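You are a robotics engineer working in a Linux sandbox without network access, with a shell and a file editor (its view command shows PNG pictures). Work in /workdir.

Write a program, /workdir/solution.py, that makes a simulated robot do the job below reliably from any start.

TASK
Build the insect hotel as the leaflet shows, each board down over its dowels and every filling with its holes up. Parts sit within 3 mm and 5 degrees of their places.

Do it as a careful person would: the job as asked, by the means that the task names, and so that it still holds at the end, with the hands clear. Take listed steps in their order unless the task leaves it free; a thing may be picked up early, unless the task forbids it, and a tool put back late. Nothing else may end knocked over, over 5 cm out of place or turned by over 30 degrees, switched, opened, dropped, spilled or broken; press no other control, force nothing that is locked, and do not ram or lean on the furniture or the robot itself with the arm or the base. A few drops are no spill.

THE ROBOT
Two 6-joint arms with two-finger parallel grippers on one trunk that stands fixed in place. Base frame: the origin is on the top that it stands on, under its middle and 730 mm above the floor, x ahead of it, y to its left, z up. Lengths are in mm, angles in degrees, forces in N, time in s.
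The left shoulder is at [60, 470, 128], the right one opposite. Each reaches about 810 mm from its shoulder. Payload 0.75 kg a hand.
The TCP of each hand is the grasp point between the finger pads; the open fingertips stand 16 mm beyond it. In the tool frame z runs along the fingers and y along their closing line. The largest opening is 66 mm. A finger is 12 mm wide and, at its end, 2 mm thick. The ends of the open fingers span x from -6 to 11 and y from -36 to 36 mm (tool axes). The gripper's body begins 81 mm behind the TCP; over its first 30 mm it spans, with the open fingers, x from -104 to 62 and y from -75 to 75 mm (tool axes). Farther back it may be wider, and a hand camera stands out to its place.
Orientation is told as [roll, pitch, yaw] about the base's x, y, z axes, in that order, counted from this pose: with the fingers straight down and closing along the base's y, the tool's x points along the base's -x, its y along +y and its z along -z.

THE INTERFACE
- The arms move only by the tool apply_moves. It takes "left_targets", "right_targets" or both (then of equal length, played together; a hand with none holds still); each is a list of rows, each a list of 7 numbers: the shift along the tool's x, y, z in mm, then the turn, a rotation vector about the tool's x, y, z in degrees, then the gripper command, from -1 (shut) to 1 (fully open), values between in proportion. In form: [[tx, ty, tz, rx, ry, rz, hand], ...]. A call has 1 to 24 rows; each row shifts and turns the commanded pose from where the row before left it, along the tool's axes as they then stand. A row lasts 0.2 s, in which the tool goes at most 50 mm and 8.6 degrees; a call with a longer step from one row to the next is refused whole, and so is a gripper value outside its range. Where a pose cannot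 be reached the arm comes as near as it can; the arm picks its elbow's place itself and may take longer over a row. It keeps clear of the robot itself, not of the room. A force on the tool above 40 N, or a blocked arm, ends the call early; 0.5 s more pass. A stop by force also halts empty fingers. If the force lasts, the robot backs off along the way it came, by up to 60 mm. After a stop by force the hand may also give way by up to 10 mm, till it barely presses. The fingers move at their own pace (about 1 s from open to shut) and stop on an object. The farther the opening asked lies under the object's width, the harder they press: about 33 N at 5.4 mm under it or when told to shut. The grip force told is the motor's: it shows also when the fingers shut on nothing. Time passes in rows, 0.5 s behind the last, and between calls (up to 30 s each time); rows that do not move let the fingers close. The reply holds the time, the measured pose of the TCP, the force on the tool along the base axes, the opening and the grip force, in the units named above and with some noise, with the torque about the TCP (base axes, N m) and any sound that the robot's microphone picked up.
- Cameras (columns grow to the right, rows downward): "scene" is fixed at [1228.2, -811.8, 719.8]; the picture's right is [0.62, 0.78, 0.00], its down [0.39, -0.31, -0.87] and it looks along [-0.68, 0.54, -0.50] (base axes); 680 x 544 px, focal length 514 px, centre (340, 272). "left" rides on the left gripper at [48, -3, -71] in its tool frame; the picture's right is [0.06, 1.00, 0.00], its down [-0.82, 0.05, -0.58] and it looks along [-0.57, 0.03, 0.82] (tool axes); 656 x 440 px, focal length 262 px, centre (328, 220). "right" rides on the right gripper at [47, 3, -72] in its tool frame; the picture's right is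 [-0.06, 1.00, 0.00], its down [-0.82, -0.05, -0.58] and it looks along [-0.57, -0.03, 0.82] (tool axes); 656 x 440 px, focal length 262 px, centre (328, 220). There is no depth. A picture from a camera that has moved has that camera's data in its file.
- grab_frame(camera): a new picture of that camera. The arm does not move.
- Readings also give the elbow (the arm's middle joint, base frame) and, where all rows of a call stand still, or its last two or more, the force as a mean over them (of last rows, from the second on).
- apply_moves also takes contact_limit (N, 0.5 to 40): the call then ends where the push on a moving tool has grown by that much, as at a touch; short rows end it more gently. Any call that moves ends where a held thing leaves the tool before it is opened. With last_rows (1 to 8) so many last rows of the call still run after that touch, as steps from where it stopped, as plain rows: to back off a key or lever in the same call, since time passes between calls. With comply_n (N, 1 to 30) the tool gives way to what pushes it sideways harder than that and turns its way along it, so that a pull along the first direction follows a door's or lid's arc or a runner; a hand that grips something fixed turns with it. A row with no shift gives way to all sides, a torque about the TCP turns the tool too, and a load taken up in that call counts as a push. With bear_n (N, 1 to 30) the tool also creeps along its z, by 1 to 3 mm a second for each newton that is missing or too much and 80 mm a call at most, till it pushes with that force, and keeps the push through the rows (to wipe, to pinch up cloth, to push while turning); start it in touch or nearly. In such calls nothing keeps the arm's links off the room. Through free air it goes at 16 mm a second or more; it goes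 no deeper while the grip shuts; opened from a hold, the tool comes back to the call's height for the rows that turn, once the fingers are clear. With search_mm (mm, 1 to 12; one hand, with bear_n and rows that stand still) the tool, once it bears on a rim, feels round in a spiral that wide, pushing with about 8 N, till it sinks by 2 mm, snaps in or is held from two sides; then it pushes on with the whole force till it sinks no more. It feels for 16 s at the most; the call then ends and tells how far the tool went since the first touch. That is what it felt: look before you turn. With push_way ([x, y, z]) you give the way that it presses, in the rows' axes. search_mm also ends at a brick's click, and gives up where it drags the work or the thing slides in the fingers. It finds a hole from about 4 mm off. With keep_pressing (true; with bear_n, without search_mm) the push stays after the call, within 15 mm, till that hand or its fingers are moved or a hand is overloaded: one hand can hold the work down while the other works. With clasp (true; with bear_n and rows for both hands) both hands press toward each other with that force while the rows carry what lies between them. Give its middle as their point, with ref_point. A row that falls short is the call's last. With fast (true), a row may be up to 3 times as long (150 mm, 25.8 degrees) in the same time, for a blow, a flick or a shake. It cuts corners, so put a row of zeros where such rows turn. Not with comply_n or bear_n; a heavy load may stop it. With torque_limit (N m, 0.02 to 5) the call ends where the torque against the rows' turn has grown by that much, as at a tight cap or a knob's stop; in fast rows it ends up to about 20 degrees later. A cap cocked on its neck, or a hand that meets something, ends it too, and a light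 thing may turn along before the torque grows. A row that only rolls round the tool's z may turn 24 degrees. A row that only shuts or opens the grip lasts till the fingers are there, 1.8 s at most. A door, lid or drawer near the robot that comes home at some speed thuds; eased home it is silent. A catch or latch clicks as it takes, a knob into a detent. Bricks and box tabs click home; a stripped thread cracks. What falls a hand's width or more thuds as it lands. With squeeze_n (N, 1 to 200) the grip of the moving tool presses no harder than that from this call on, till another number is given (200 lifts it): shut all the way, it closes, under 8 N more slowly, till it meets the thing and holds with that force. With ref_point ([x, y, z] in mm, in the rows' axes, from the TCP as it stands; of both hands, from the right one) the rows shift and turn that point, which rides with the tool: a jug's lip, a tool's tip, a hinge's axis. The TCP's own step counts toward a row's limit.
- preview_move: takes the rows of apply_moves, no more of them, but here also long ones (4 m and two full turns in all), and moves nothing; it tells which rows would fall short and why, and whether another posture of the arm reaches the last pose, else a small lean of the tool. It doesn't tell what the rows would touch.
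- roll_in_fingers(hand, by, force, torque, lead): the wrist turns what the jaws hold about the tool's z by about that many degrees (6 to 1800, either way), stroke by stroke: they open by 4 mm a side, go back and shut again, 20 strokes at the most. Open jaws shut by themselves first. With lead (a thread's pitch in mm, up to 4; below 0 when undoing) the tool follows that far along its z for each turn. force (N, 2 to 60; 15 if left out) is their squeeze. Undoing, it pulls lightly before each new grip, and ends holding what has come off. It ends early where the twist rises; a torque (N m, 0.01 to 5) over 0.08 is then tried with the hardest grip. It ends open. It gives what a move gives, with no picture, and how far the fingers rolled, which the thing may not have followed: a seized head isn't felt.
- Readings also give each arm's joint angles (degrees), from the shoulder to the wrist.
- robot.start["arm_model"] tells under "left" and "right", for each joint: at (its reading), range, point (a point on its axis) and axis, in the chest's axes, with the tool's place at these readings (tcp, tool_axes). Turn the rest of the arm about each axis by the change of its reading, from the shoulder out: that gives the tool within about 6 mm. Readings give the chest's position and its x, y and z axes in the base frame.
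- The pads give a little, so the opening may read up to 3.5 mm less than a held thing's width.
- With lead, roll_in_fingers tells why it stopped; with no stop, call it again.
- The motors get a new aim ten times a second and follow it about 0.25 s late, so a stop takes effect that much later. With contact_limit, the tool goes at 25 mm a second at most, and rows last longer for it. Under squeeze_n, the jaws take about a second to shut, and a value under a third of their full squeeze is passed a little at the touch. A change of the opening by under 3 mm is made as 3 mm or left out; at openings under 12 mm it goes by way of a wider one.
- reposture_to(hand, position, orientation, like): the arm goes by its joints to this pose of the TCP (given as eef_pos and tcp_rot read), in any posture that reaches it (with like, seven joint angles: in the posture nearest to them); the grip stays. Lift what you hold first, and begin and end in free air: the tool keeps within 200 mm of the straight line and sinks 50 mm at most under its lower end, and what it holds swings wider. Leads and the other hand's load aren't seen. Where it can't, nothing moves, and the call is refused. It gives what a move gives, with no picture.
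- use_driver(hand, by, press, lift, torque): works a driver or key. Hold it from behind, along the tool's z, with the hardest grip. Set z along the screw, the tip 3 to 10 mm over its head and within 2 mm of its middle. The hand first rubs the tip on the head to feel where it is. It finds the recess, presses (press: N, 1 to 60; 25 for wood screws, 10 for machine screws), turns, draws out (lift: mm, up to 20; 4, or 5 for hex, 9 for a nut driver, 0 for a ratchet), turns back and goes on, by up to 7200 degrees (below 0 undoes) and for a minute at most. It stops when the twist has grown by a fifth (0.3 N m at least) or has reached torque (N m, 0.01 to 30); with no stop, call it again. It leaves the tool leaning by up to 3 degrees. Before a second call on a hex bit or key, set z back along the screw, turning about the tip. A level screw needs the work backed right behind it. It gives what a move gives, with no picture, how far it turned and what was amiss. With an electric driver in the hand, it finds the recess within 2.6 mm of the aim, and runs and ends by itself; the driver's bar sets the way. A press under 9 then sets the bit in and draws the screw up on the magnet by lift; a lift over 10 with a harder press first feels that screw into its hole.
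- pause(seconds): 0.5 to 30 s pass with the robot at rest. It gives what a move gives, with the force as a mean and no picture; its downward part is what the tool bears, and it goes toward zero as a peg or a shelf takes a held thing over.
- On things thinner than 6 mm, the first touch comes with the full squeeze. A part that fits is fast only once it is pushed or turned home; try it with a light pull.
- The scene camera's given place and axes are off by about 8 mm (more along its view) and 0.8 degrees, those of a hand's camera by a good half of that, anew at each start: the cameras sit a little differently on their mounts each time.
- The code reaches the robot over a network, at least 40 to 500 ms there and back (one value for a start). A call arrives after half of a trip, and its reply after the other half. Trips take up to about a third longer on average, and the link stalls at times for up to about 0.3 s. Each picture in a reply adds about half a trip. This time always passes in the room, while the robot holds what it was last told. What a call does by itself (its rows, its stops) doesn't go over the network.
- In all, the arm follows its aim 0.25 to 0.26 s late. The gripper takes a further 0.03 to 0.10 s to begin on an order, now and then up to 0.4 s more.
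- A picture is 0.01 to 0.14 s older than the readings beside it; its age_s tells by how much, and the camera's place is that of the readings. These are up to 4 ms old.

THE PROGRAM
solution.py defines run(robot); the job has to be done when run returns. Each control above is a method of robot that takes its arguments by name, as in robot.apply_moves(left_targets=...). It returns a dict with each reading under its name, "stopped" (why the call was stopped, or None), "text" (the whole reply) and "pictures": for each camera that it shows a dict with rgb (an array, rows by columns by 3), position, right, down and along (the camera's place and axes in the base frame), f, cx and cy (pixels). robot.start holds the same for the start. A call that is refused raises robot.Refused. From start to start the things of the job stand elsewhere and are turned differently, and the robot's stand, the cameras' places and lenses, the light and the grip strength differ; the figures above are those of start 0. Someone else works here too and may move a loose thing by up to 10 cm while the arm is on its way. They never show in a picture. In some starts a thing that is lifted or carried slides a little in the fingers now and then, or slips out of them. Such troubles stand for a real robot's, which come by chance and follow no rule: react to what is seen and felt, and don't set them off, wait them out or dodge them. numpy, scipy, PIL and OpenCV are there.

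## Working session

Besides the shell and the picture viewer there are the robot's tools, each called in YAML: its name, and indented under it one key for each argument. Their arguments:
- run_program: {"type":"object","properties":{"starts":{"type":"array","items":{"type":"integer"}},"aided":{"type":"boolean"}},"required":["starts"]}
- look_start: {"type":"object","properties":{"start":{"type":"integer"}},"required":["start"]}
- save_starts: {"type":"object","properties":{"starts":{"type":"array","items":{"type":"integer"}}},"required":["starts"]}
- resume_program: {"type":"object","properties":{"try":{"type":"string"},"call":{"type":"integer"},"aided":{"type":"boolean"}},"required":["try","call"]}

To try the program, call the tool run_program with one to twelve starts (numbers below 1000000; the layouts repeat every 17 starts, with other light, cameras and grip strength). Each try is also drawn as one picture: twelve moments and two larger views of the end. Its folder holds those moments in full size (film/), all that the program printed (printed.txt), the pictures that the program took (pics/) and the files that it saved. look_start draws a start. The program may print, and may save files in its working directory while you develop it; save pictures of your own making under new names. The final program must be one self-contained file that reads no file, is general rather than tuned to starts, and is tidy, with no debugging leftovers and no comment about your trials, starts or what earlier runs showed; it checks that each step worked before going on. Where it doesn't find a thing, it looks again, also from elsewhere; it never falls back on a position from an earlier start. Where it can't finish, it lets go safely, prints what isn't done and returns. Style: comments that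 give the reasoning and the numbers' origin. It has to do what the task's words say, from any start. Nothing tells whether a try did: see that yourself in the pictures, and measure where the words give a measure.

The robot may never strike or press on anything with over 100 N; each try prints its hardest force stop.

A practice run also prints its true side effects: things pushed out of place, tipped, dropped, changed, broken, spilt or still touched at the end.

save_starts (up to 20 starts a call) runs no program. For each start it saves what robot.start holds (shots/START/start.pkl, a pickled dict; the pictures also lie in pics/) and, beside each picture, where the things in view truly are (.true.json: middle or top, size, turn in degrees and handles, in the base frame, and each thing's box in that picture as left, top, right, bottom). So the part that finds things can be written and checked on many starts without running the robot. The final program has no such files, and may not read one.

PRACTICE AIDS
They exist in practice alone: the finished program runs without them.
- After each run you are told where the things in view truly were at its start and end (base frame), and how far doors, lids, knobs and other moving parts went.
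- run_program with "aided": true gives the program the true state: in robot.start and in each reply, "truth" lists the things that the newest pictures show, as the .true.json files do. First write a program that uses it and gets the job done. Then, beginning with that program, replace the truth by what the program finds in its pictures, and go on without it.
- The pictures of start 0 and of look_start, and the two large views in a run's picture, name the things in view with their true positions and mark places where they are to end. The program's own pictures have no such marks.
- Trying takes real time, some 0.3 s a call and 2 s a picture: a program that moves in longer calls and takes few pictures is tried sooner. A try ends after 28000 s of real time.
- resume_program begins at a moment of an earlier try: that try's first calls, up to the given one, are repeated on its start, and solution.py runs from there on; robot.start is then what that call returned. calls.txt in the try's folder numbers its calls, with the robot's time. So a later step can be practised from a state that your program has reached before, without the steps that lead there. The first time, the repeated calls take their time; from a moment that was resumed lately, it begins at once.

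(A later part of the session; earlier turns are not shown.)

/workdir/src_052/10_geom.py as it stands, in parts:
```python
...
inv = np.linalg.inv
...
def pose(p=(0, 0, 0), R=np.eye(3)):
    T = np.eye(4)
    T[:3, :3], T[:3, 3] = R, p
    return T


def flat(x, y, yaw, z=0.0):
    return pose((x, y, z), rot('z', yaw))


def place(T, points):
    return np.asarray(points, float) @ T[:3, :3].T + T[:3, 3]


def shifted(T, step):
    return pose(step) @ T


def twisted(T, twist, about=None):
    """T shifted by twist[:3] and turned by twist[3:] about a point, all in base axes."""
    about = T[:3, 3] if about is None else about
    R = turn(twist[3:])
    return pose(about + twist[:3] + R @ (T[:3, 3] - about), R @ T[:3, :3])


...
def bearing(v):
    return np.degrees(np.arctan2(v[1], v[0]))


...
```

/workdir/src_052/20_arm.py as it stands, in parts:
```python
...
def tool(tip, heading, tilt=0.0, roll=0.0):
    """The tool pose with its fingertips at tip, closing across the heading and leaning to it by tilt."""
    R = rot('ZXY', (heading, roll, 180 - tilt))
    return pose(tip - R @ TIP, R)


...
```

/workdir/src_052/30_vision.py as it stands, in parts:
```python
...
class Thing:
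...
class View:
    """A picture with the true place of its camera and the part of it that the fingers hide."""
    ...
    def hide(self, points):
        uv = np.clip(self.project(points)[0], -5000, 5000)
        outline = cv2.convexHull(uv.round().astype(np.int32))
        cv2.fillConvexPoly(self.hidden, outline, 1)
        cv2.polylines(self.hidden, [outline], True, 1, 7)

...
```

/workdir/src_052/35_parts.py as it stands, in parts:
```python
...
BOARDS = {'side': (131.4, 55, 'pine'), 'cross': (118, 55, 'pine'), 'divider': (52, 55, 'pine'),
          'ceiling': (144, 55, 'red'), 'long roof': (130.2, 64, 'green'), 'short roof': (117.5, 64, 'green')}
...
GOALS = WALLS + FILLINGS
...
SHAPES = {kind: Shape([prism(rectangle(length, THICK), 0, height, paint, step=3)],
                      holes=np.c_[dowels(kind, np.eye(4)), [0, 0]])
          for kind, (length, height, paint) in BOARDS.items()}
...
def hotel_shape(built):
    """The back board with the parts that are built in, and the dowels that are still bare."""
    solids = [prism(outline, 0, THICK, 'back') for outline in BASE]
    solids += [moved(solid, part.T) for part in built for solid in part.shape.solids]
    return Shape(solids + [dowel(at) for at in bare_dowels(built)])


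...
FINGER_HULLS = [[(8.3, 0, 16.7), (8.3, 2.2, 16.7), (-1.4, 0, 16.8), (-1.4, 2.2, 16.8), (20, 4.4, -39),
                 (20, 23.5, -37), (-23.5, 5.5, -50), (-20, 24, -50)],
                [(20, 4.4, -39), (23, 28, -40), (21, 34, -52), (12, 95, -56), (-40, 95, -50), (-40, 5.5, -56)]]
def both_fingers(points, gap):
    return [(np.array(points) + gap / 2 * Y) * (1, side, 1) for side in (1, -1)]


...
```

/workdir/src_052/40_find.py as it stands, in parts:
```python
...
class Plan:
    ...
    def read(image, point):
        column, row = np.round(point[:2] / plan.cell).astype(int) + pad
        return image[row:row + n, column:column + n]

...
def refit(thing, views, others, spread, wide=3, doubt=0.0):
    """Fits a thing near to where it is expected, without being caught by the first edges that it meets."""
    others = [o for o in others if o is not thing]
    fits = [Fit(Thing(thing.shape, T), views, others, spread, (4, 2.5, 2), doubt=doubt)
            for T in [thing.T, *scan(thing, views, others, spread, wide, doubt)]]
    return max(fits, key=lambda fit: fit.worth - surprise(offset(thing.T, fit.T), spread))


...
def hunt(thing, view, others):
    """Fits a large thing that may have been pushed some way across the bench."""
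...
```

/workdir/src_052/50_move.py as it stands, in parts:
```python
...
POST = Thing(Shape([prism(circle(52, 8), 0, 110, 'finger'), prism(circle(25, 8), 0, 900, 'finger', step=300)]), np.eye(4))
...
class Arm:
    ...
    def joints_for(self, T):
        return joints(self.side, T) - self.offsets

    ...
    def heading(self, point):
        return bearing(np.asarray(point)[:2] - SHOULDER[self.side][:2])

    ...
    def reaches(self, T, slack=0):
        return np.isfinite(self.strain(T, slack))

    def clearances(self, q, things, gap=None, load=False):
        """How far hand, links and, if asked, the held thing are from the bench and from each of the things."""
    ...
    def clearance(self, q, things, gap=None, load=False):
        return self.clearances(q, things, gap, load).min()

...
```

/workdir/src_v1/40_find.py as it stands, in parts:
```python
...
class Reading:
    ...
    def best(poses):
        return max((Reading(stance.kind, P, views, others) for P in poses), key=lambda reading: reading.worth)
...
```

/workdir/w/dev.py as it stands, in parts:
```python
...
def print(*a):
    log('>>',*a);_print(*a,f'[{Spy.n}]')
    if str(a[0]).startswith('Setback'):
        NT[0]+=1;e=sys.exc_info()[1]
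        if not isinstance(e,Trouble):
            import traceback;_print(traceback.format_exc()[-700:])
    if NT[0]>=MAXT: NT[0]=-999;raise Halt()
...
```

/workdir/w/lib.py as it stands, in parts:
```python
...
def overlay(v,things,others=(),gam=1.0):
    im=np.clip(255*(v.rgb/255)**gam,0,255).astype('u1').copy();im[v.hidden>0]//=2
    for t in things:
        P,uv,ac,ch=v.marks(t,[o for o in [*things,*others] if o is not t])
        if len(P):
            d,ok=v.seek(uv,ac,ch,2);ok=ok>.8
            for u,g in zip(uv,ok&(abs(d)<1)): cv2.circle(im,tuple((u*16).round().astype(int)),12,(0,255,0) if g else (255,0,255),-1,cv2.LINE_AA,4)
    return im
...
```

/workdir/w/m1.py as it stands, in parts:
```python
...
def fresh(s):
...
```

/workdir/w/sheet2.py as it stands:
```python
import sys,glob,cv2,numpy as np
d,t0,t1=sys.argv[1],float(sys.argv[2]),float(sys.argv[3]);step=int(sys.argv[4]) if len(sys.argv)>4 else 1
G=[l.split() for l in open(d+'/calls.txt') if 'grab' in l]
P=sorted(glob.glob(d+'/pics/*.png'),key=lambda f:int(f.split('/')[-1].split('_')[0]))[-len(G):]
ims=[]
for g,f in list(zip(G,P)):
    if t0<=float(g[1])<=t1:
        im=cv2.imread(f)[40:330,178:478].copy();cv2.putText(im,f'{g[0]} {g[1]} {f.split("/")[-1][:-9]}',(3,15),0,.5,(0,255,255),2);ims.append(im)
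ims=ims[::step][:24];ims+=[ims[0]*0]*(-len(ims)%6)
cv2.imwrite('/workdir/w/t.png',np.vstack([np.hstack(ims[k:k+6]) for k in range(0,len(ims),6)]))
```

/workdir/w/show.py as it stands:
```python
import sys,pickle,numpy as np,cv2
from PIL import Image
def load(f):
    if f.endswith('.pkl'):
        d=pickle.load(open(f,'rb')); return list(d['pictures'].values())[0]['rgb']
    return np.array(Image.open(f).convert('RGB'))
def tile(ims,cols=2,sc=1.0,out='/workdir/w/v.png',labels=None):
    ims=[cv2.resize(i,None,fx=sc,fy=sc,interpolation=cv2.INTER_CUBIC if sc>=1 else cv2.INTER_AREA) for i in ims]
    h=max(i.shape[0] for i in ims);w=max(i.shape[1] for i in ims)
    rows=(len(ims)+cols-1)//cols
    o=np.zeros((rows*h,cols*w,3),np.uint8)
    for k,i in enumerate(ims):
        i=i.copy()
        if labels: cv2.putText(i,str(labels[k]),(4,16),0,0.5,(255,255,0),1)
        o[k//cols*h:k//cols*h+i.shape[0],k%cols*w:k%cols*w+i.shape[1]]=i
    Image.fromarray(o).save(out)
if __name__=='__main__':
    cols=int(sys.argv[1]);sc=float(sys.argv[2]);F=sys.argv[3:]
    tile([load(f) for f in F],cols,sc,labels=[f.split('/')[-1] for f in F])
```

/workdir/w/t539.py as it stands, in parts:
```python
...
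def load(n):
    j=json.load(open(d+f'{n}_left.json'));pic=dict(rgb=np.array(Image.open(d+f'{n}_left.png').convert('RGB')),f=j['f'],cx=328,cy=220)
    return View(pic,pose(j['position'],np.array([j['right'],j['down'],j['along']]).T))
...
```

View /workdir/w/end0.png

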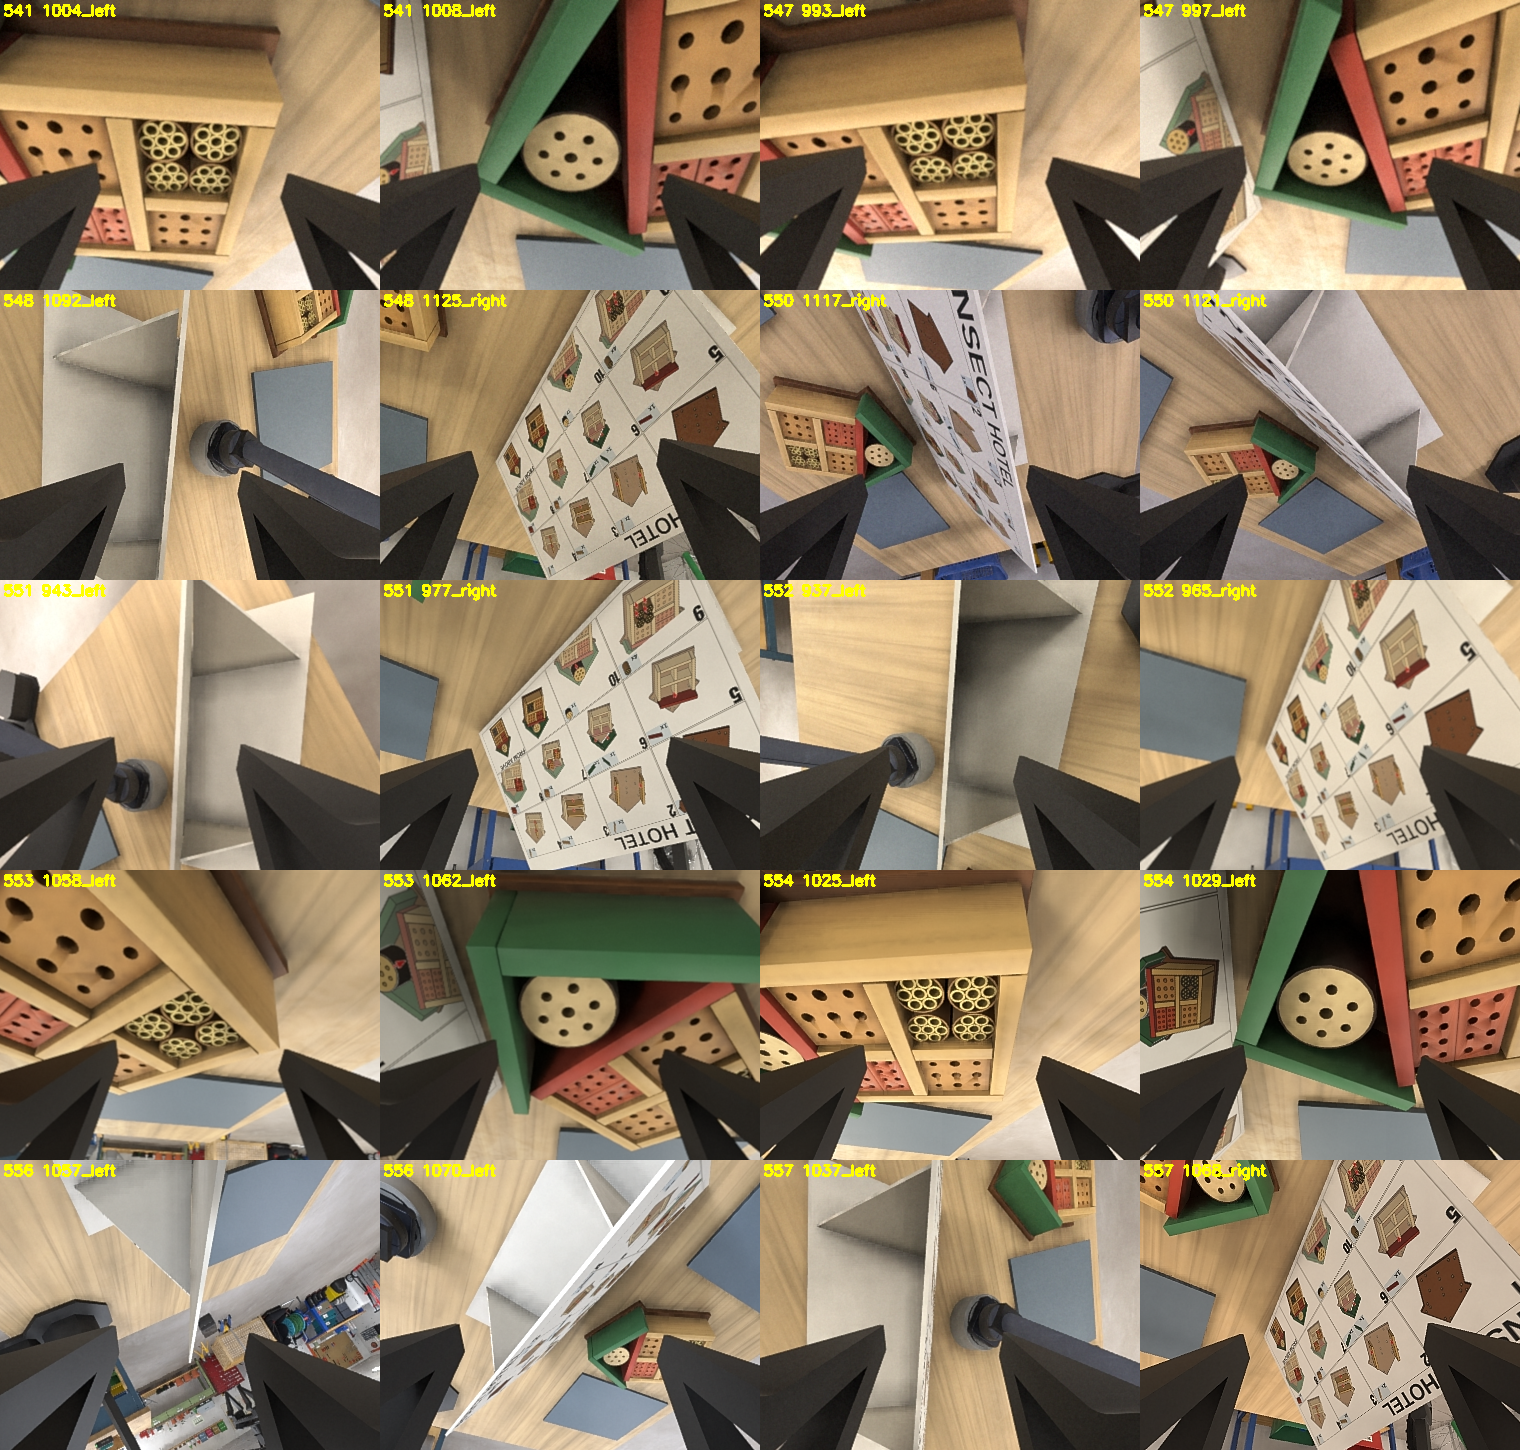

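View /workdir/w/t1.png

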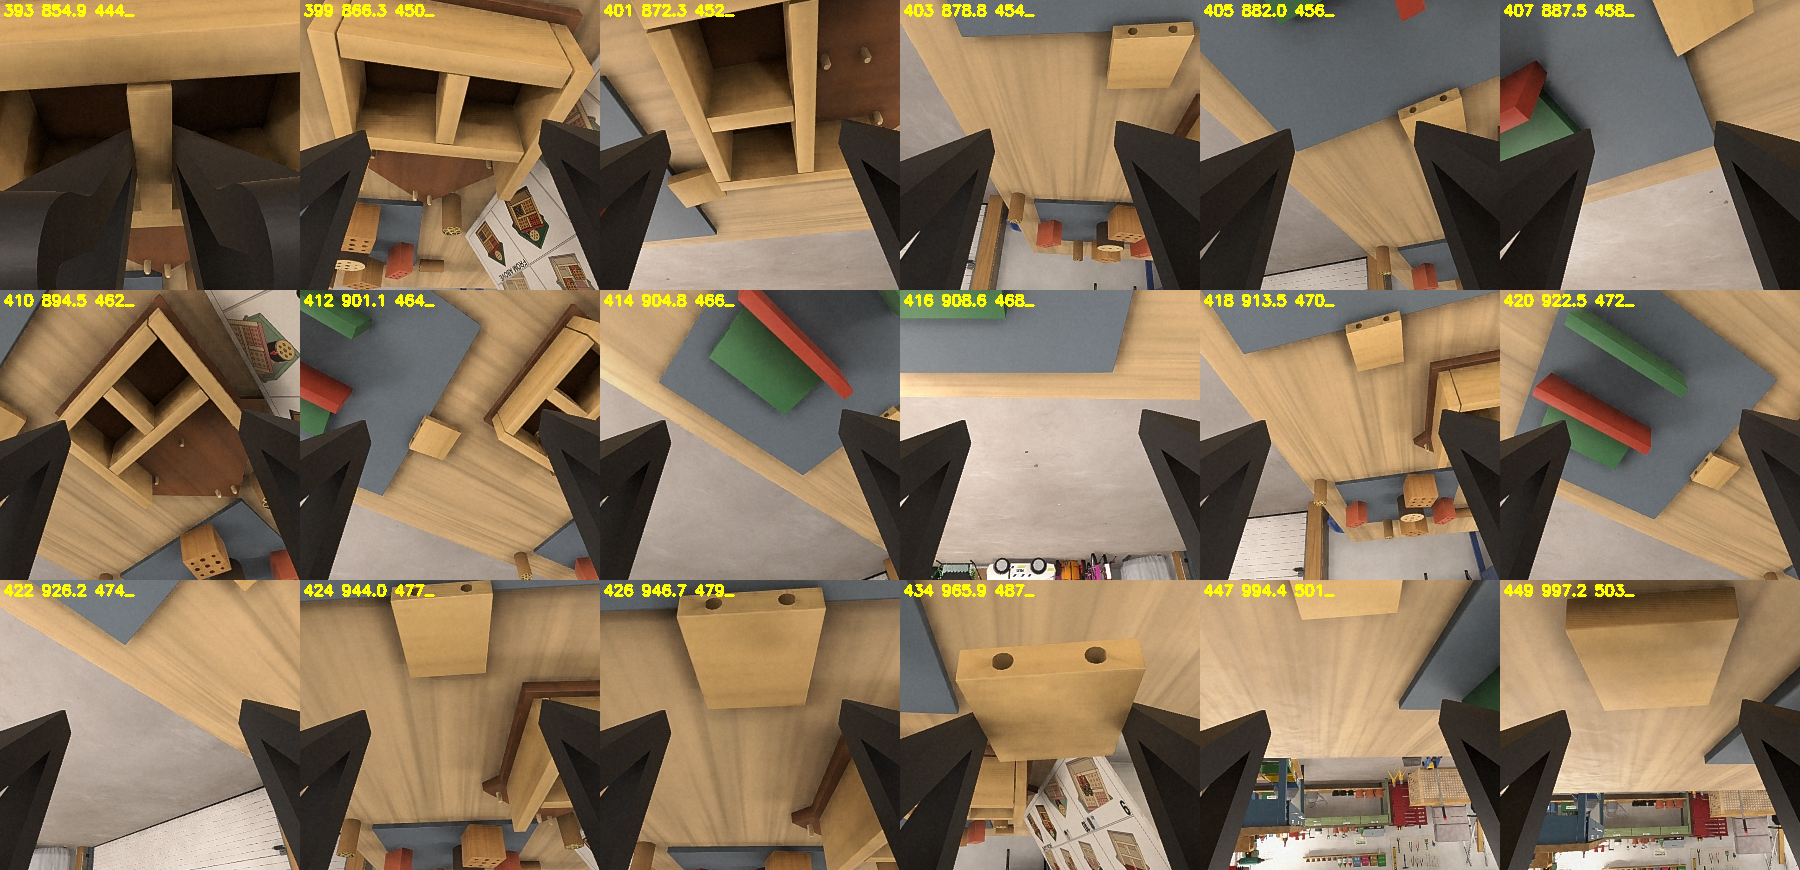

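View /workdir/w/t2.png

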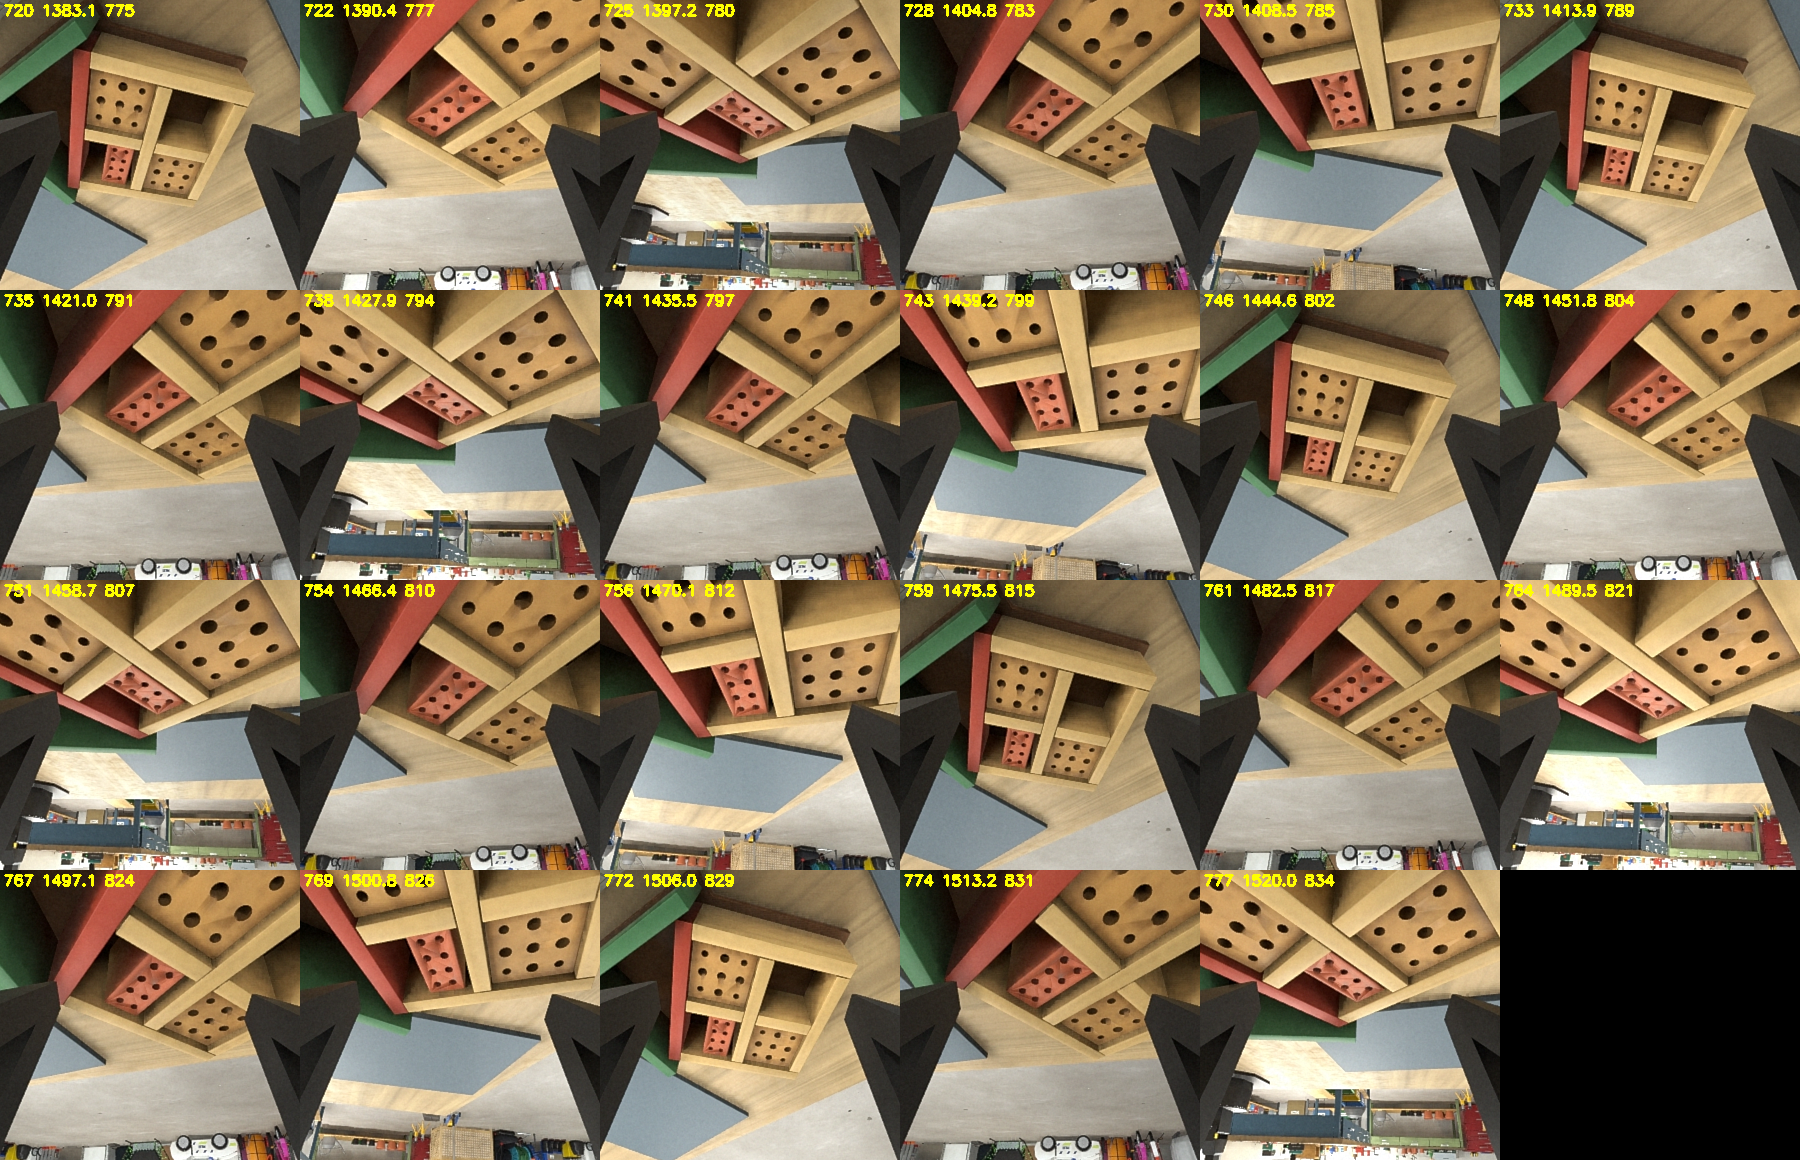

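```bash
cd /workdir && export OMP_NUM_THREADS=1 OPENBLAS_NUM_THREADS=1 && python3 - <<'E'
import glob,cv2,numpy as np
def frames(d):
    L=[l.split() for l in open(d+'/calls.txt')];G=[l for l in L if 'grab' in l[-1]]
    P=sorted(glob.glob(d+'/pics/*.png'),key=lambda f:int(f.split('/')[-1].split('_')[0]))[-len(G):]
    return L,G,P
L,G,P=frames('/workdir/runs/052_start539');ims=[]
for g,f in list(zip(G,P))[-54:-42]:
    im=cv2.resize(cv2.imread(f),None,fx=.7,fy=.7);cv2.putText(im,f'{g[0]} {g[1]} {f.split("/")[-1]}',(3,15),0,.5,(0,255,255),2);ims.append(im)
cv2.imwrite('/workdir/w/t1.png',np.vstack([np.hstack(ims[k:k+4]) for k in range(0,12,4)]))
ims=[]
for d in sorted(glob.glob('/workdir/runs/052_start*')):
    L,G,P=frames(d)
    for k in range(len(G)-1):
        a,b=int(G[k][0]),int(G[k+1][0]);t=np.diff([float(l[1]) for l in L[a:b]])
        if (t<1.35).sum()>=11:
            print(d[-3:],a,b,G[k][1],(t<1.35).sum(),P[k][-14:])
E
sed -n '/^def put_costs/,/^class\|^Move/p' src/55_plan.py; grep -n "def clearances" -A26 src/50_move.py; grep -n "def strain" -A16 src/50_move.py; grep -n "^def hunt" -A24 src/*.py; grep -n "^def refit" -A24 src/30_vision.py;  grep -n "^def leeway" -A10 src/*.py
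```

```text
548 493 520 818.9 19 s/543_left.png
548 903 933 1527.5 24 s/965_left.png
548 935 966 1563.6 25 s/997_left.png
548 968 993 1600.1 20 /1031_left.png
548 995 1022 1630.6 21 /1058_left.png
548 1030 1061 1676.5 22 /1094_left.png
550 724 755 1389.4 25 s/774_left.png
551 778 805 1649.7 19 s/840_left.png
551 848 872 1793.6 18 s/912_left.png
552 455 482 797.2 14 s/504_left.png
552 849 870 1519.0 14 s/910_left.png
552 878 903 1564.7 16 s/940_left.png
553 922 945 1604.9 17 s/985_left.png
554 891 922 1659.7 25 s/953_left.png
556 932 958 1781.9 19 s/996_left.png
556 960 987 1820.0 21 /1025_left.png
557 875 899 1693.6 18 s/938_left.png
557 901 926 1731.9 18 s/964_left.png
def put_costs(arm, n, hotel, things):
    """The cost of putting in the nth part by each grip, with the hotel at this pose among these things."""
    (kind, goal), fit = GOALS[n], fitting_grips(n)
    hands, costs = hotel @ goal @ GRIPS[kind].T, np.full(len(GRIPS[kind].T), np.inf)
    costs[fit] = put_strain(arm, kind, hands[fit])
    tall = [thing for thing in things if thing.kind not in SIZES and thing.kind != 'mat']
    for g in np.flatnonzero(np.isfinite(costs)):
        room = arm.clearance(arm.joints_for(shifted(hands[g], let_go_height(kind) * Z)), tall, WIDE)
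        costs[g] += np.inf if room < 8 else max(20 - room, 0)
    return costs


# An arm takes a part by a grip, with a skew, and puts it at T: in the hotel if this is its last move.
Move = namedtuple('Move', 'arm part cost grip skew T last')
86:    def clearances(self, q, things, gap=None, load=False):
87-        """How far hand, links and, if asked, the held thing are from the bench and from each of the things."""
88-        elbow, wrist, T = limb(self.side, q + self.offsets)
89-        points = hand_points(self.gap or self.opening if gap is None else gap)
90-        if load and self.held:
91-            points = np.r_[points, place(self.held.T, self.held.shape.edges[::3, 0])]
92-        points = place(T, points)
93-        # The links as balls. The upper arm runs straight up to its crank, 60 mm behind the elbow.
94-        crank = SHOULDER[self.side] + 300 * rot('ZY', (q + self.offsets)[:2])[:, 2]
95-        balls = np.concatenate([np.linspace(SHOULDER[self.side], crank, 12)[3:], np.linspace(elbow, wrist, 8),
96-                                np.linspace(wrist, T[:3, 3], 5)[1:2]])
97-        radii = np.array([28] * 7 + [45, 50, 58, 45] + [35] * 5 + [42, 42])
98-        depths = [max(depth_in([thing], points).max(), (depth_in([thing], balls, 90) + radii).max()) for thing in things]
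99-        return np.r_[points[:, 2].min(), np.negative(depths)]
100-
101-    def clearance(self, q, things, gap=None, load=False):
102-        return self.clearances(q, things, gap, load).min()
103-
104-    # --- Moves ---
105-
106-    def send(self, aims, **options):
107-        """Commands these joint angles one after the other."""
108-        rows, here = [], limb(self.side, self.aim)[2]
109-        for aim in aims:
110-            size = twist_to(here, limb(self.side, aim)[2])
111-            # A row may go 50 mm and 8.6 degrees.
112-            parts = int(max(norm(size[:3]) / 44, norm(size[3:]) / 7.5, abs(aim - self.aim).max() / 9)) + 1
74:    def strain(self, T, slack=0):
75-        """How awkward one or many tool poses are; infinite beyond a joint's range, under the bench or over the arm's foot."""
76-        q = self.joints_for(T)
77-        low = (T[..., 2, :3] @ CORNERS.T).min(-1) + T[..., 2, 3]
78-        out = np.minimum(outreach(q), norm(T[..., :2, 3] - SHOULDER[self.side][:2], axis=-1) - 20)
79-        fine = ((LOWEST - slack < q) & (q < HIGHEST + slack)).all(-1) & (low > 1 - 2 * slack) & (out > 110 - 4 * slack)
80-        stretched = np.maximum(LOWEST + 14 - q, 0)[..., [2, 4]].sum(-1)
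81-        return np.where(fine, stretched + 0.04 * abs(q[..., [3, 5]]).sum(-1), np.inf)
82-
83-    def reaches(self, T, slack=0):
84-        return np.isfinite(self.strain(T, slack))
85-
86-    def clearances(self, q, things, gap=None, load=False):
87-        """How far hand, links and, if asked, the held thing are from the bench and from each of the things."""
88-        elbow, wrist, T = limb(self.side, q + self.offsets)
89-        points = hand_points(self.gap or self.opening if gap is None else gap)
90-        if load and self.held:
src/40_find.py:390:def hunt(thing, view, others):
src/40_find.py-391-    """Fits a large thing that may have been pushed some way across the bench."""
src/40_find.py-392-    others = [o for o in others if o is not thing]
src/40_find.py-393-    tints = cv2.GaussianBlur(tint(view.rgb), (0, 0), 2)
src/40_find.py-394-    shifts = np.pad(Plan((0, 0), 130, 5).xy.reshape(-1, 1, 2), ((0, 0), (0, 0), (0, 1)))
src/40_find.py-395-    found = []
src/40_find.py-396-    for yaw in range(-60, 61, 4):
src/40_find.py-397-        T = twisted(thing.T, np.r_[0, 0, 0, 0, 0, yaw], place(thing.T, thing.shape.solids[0].centre))
src/40_find.py-398-        points, _, across, change = (part[::3] for part in view.marks(Thing(thing.shape, T), []))
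src/40_find.py-399-        uv, depth = view.project(place(T, points) + shifts)
src/40_find.py-400-        if len(points):
src/40_find.py-401-            step = ((sample(tints, uv + 3 * across) - sample(tints, uv - 3 * across)) * unit(change)).sum(2)
src/40_find.py-402-            score = (np.clip(step, -0.15, 0.15) * view.shows(uv, depth)).sum(1)
src/40_find.py-403-            found.append((score.max(), shifted(T, shifts[score.argmax(), 0])))
src/40_find.py-404-    guesses = [thing.T] + [T for _, T in sorted(found, key=lambda f: -f[0])[:4]]
src/40_find.py-405-    fits = [Fit(Thing(thing.shape, T), [view], others, (8, 8, 3, 0.7, 0.7, 4), (10, 6, 3, 2)) for T in guesses]
src/40_find.py-406-    return max(fits, key=lambda fit: fit.share * min(fit.count, 150))
src/40_find.py:214:def leeway(T, shift, lean, yaw):
src/40_find.py-215-    """How far a thing at rest may be off, told in its own axes, whichever way up it is."""
src/40_find.py-216-    return np.r_[abs(T[:3, :3].T)**2 @ (shift, shift, 0.75 * shift), abs(T[:3, :3].T)**2 @ (lean, lean, yaw)]
src/40_find.py-217-
src/40_find.py-218-
src/40_find.py-219-def hole_worth(thing, views, others):
src/40_find.py-220-    """How well a part's holes show where they should. From afar they are easily missed, so one outweighs three."""
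src/40_find.py-221-    dark = np.concatenate([view.holes(thing, others) for view in views])
src/40_find.py-222-    return 13 * dark.sum() - 3 * len(dark)
src/40_find.py-223-
src/40_find.py-224-
```

View /workdir/w/t1.png

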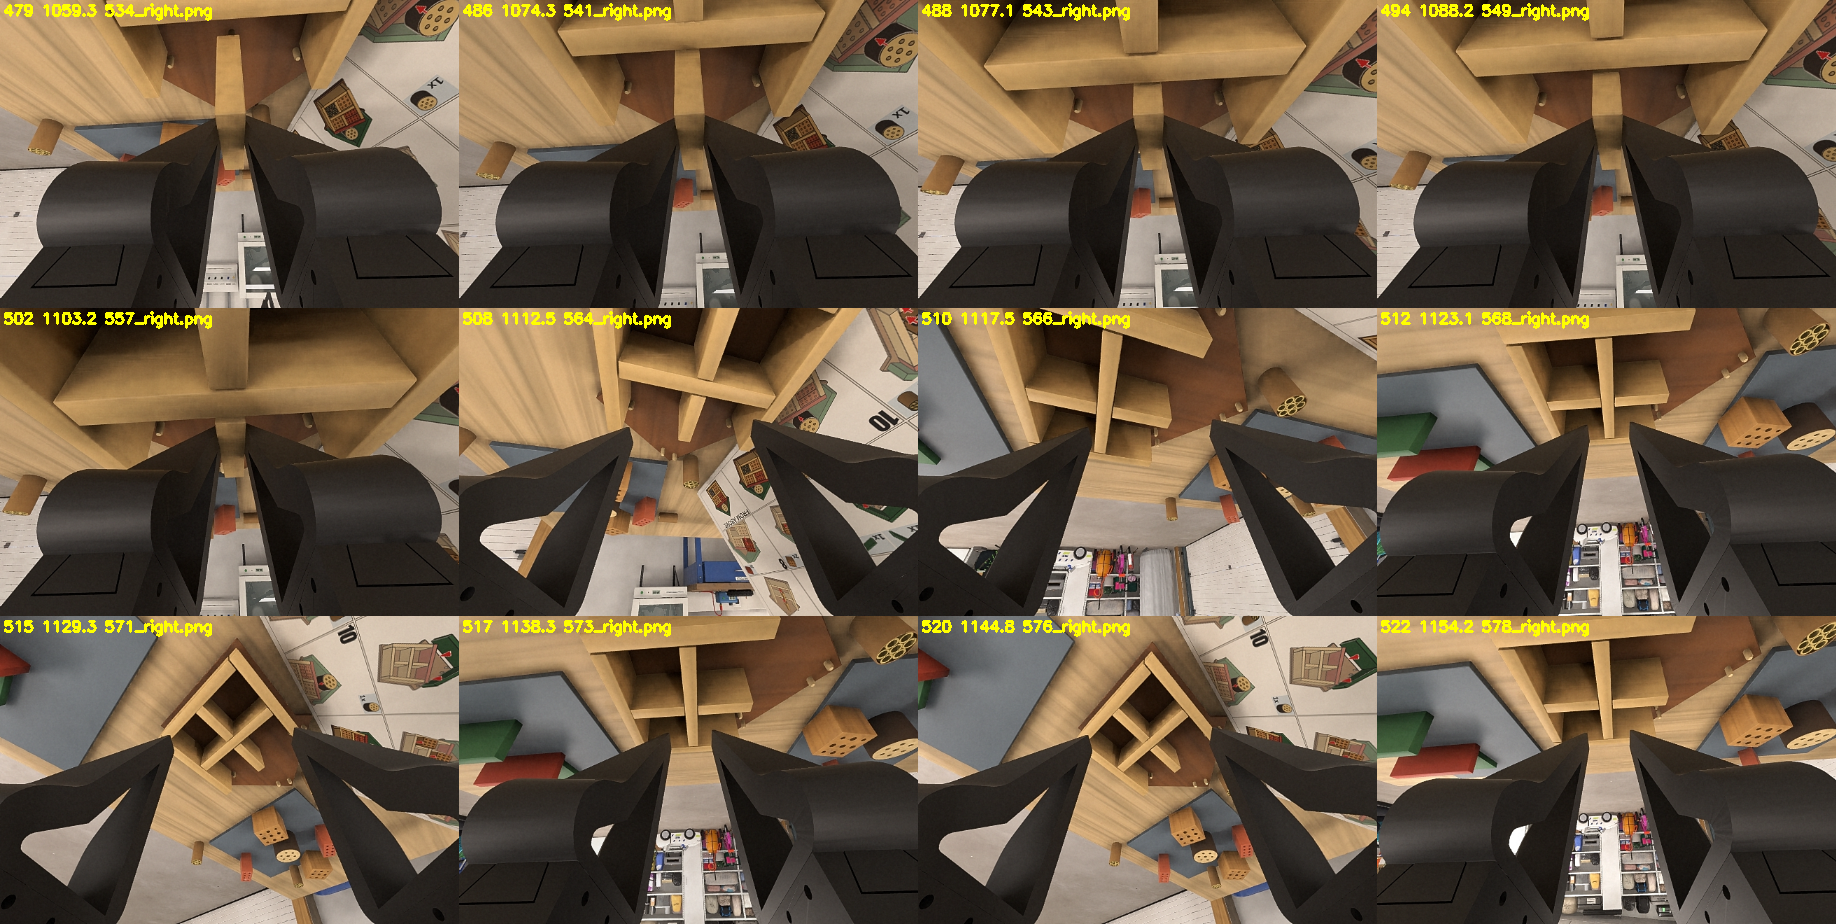

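View /workdir/runs/052_start558/film.png

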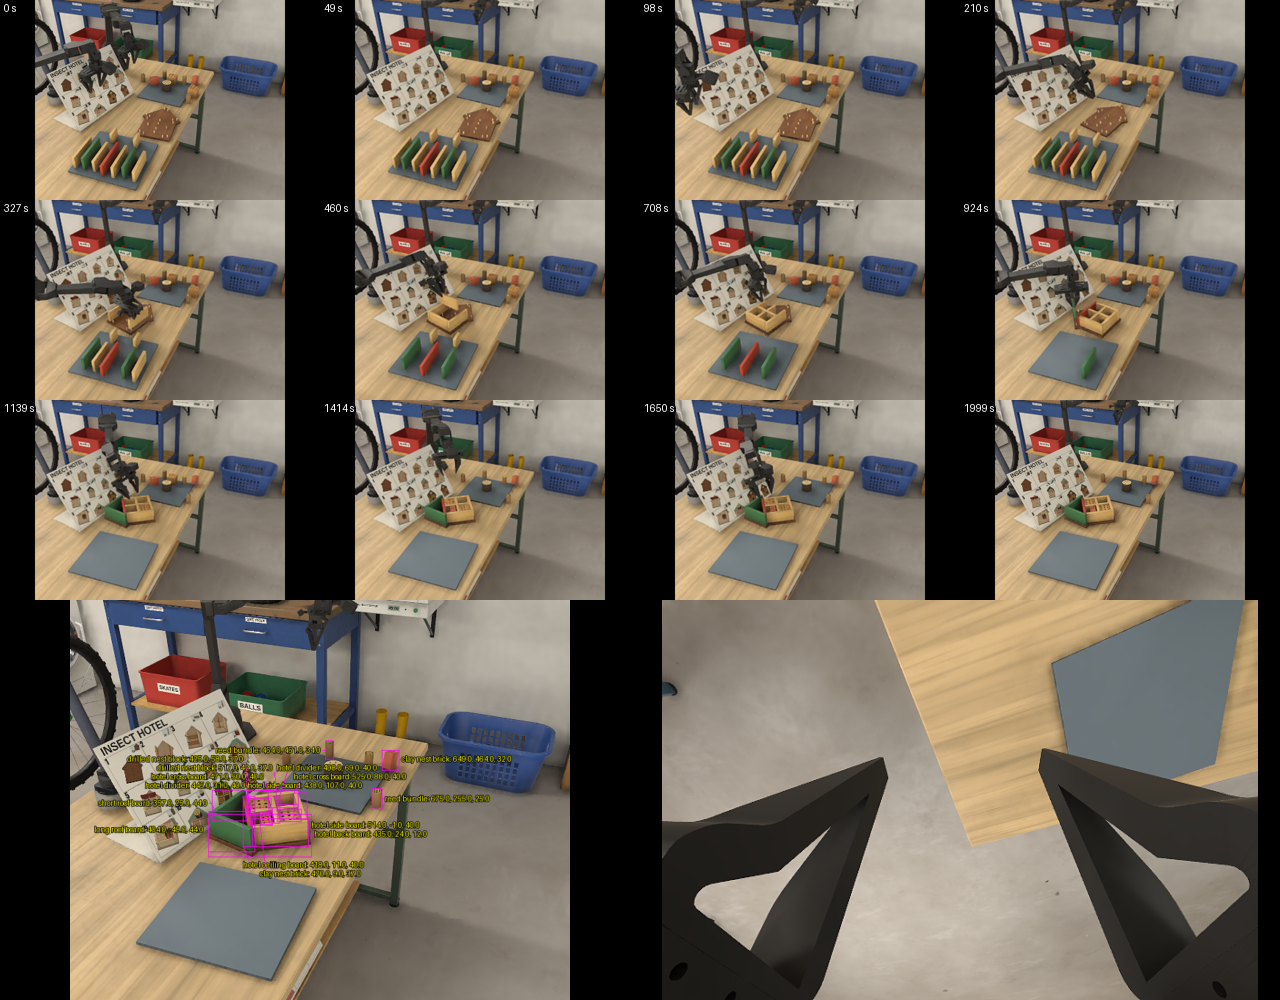

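```bash
cd /workdir && export OMP_NUM_THREADS=1 OPENBLAS_NUM_THREADS=1 && python3 w/sheet2.py runs/052_start550 1340 1450 1 && cp w/t.png w/t2.png
cat > w/t558.py <<'E'
exec(open('/workdir/w/m1.py').read().split("class Stop")[0])
job=fresh(14);job.built=[Thing(SHAPES[k],T,k) for k,T in GOALS[:11]];job.hotel.shape=hotel_shape(job.built)
job.loose=[t for t in job.loose if t.kind not in BOARDS];job.hotel.T=flat(435,24,125)@pose((0,-44.8,0));print(job.leaflet.T[:3,3],bearing(job.leaflet.T[:,0]))
for p in ((-33,33,64),(-33,20,72),(0,100,64),(20,-20,64),(46,-46,64)):
  point=place(job.hotel.T,p)
  for arm in (job.left,job.right):
    R=[]
    for swing in range(-90,91,30):
      for tilt in range(0,66,5):
        T=tool(point,arm.heading(point)+swing,tilt)
        if arm.reaches(T) and arm.reaches(shifted(T,30*Z)):
            q=arm.joints_for(T);R.append((round(arm.clearances(q,[job.leaflet,POST],0)[1:].min()),round(arm.clearance(q,[job.hotel],0)),swing,tilt))
    print(p,arm.side,len(R),sorted(R)[::-1][:8])
E
(timeout 90 python3 w/t558.py > /tmp/t558.txt 2>&1 &)
cat > w/t539b.py <<'E'
exec(open('/workdir/w/lib.py').read())
d='/workdir/runs/052_start539/pics/'
H=flat(437,6,-1,0)@pose((0,-44.8,0));shape=hotel_shape([Thing(SHAPES[k],T,k) for k,T in GOALS[:6]])
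P=sorted(glob.glob(d+'*.png'),key=lambda f:int(f.split('/')[-1].split('_')[0]))
mount=pose((47,3,-72),np.array([[-.06,1,0],[-.82,-.05,-.58],[-.57,-.03,.82]]).T);ims=[]
for f in P[-47::8]:
    j=json.load(open(f[:-3]+'json'));pic=dict(rgb=np.array(Image.open(f).convert('RGB')),f=j['f'],cx=328,cy=220)
    v=View(pic,pose(j['position'],np.array([j['right'],j['down'],j['along']]).T))
    for hull in FINGER_HULLS:
        for p in both_fingers(hull,24): v.hide(place(v.T@np.linalg.inv(mount),p))
    rng=np.random.default_rng(0);best=hunt(Thing(shape,H,'hotel'),v,[])
    for k in range(24):
        g=refit(Thing(shape,twisted(best.T if k>14 else H,rng.normal(0,1,6)*(8,8,5,2,2,3)*(.3 if k>14 else 1)),'hotel'),[v],[],(6,6,6,3,3,3))
        if g.worth>best.worth: best=g
    print(f[-14:],round(best.share,2),best.count,(best.T-H)[:3,3]);ims.append(overlay(v,[Thing(shape,best.T)])[:330,60:600])
cv2.imwrite('/workdir/w/t.png',np.vstack([np.hstack(ims[:3]),np.hstack(ims[3:6])])[...,::-1])
E
timeout 90 python3 w/t539b.py; sleep 3; cat /tmp/t558.txt; grep -n "^def refit" -A22 src/*.py
```

```text
/568_right.png 0.85 606 [-0.13  5.07 -3.04]
/589_right.png 0.81 580 [-0.06  4.32 -3.3 ]
/610_right.png 0.83 618 [-0.3   4.93 -3.18]
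/631_right.png 0.89 618 [-3.85  5.   -4.23]
/652_right.png 0.93 375 [ 0.81 -0.32 -2.53]
/672_right.png 0.93 378 [ 0.86 -0.32 -2.75]
[323.35  26.75   0.  ] -10.43128568101228
(-33, 33, 64) left 47 [(25, -4, -60, 65), (22, -4, -60, 60), (20, 7, 0, 40), (20, -5, -30, 65), (18, 7, -30, 40), (18, 5, 0, 45), (18, 2, -60, 55), (18, -5, -30, 60)]
(-33, 33, 64) right 43 [(30, 14, 0, 15), (30, 13, 0, 20), (30, 12, 30, 20), (30, 12, 0, 25), (30, 12, -30, 25), (30, 12, -30, 20), (30, 11, 60, 30), (30, 11, 30, 30)]
(-33, 20, 72) left 43 [(30, -5, -60, 65), (27, 3, -60, 60), (26, -5, -30, 65), (24, 5, -60, 55), (23, 3, -30, 60), (22, 10, 0, 45), (21, 10, 0, 40), (21, 8, -30, 40)]
(-33, 20, 72) right 36 [(30, 11, 60, 40), (30, 10, 60, 45), (30, 10, 30, 45), (30, 10, 30, 40), (30, 10, 30, 35), (30, 10, 0, 45), (30, 10, 0, 40), (30, 10, 0, 35)]
(0, 100, 64) left 59 [(25, 9, -30, 35), (24, 8, -30, 40), (20, 11, -30, 30), (20, 6, -30, 45), (17, 12, 0, 20), (16, 10, 0, 25), (15, 8, 0, 30), (15, 6, -30, 50)]
(0, 100, 64) right 83 [(30, 17, -30, 0), (30, 17, -90, 0), (30, 16, 90, 5), (30, 16, 90, 0), (30, 16, 60, 5), (30, 16, 60, 0), (30, 16, 30, 5), (30, 16, 0, 5)]
(20, -20, 64) left 61 [(30, 10, -30, 45), (30, 10, -30, 40), (30, 10, -30, 35), (30, 10, -60, 45), (30, 10, -60, 40), (30, 10, -60, 35), (30, 9, -30, 30), (30, 9, -60, 30)]
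(20, -20, 64) right 16 [(30, 2, 30, 45), (30, 2, 30, 40), (30, 2, 0, 40), (30, 2, 0, 35), (30, 1, 0, 45), (30, 0, 30, 50), (30, 0, 0, 50), (30, -1, 30, 55)]
(46, -46, 64) left 93 [(30, 5, -30, 10), (30, 4, -60, 15), (30, 3, 0, 25), (30, 3, 0, 20), (30, 3, -30, 25), (30, 3, -30, 20), (30, 3, -60, 25), (30, 3, -60, 20)]
(46, -46, 64) right 12 [(30, 10, 0, 45), (30, 8, 30, 50), (30, 6, 0, 50), (30, 5, 30, 55), (30, -3, 0, 55), (30, -4, 30, 65), (30, -5, 30, 60), (22, 10, 0, 40)]
src/40_find.py:369:def refit(thing, views, others, spread, wide=3, doubt=0.0):
src/40_find.py-370-    """Fits a thing near to where it is expected, without being caught by the first edges that it meets."""
src/40_find.py-371-    others = [o for o in others if o is not thing]
src/40_find.py-372-    fits = [Fit(Thing(thing.shape, T), views, others, spread, (4, 2.5, 2), doubt=doubt)
src/40_find.py-373-            for T in [thing.T, *scan(thing, views, others, spread, wide, doubt)]]
src/40_find.py-374-    return max(fits, key=lambda fit: fit.worth - surprise(offset(thing.T, fit.T), spread))
src/40_find.py-375-
src/40_find.py-376-
src/40_find.py-377-def hole_shift(views, T, pitch):
src/40_find.py-378-    """How far a round filling stands from a pose. Its top has one hole in the middle and six round it, pitch apart."""
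src/40_find.py-379-    plan, shifts = Plan((0, 0), pitch + 7, 0.25), Plan((0, 0), 6, 0.25).xy.reshape(-1, 1, 2)
src/40_find.py-380-    # A hole is some 6 mm wide: it is dark just inside its rim and bright just outside.
src/40_find.py-381-    rings = plan.xy.reshape(-1, 1, 2) + np.r_[circle(2, 8), circle(3.5, 8)]
src/40_find.py-382-    points = place(T, np.dstack([rings, np.full(rings.shape[:2], 50)])).reshape(len(plan.xy), -1, 3)
src/40_find.py-383-    light = np.sum([np.log(sample(view.rgb, view.project(points)[0]).sum(2) + 30) for view in views], 0)
src/40_find.py-384-    contrast = np.float32(light.reshape(*plan.xy.shape[:2], 2, 8).mean(3) @ (-1, 1))
src/40_find.py-385-    patterns = [np.r_[[(0, 0)], circle(pitch, 6) @ rot('Z', yaw)[:2, :2]] for yaw in range(0, 60, 2)]
src/40_find.py-386-    scores = np.max([sample(contrast, plan.cells(shifts + pattern)).mean(1) for pattern in patterns], 0)
src/40_find.py-387-    return np.r_[shifts[scores.argmax(), 0], 0]
src/40_find.py-388-
src/40_find.py-389-
src/40_find.py-390-def hunt(thing, view, others):
src/40_find.py-391-    """Fits a large thing that may have been pushed some way across the bench."""
```

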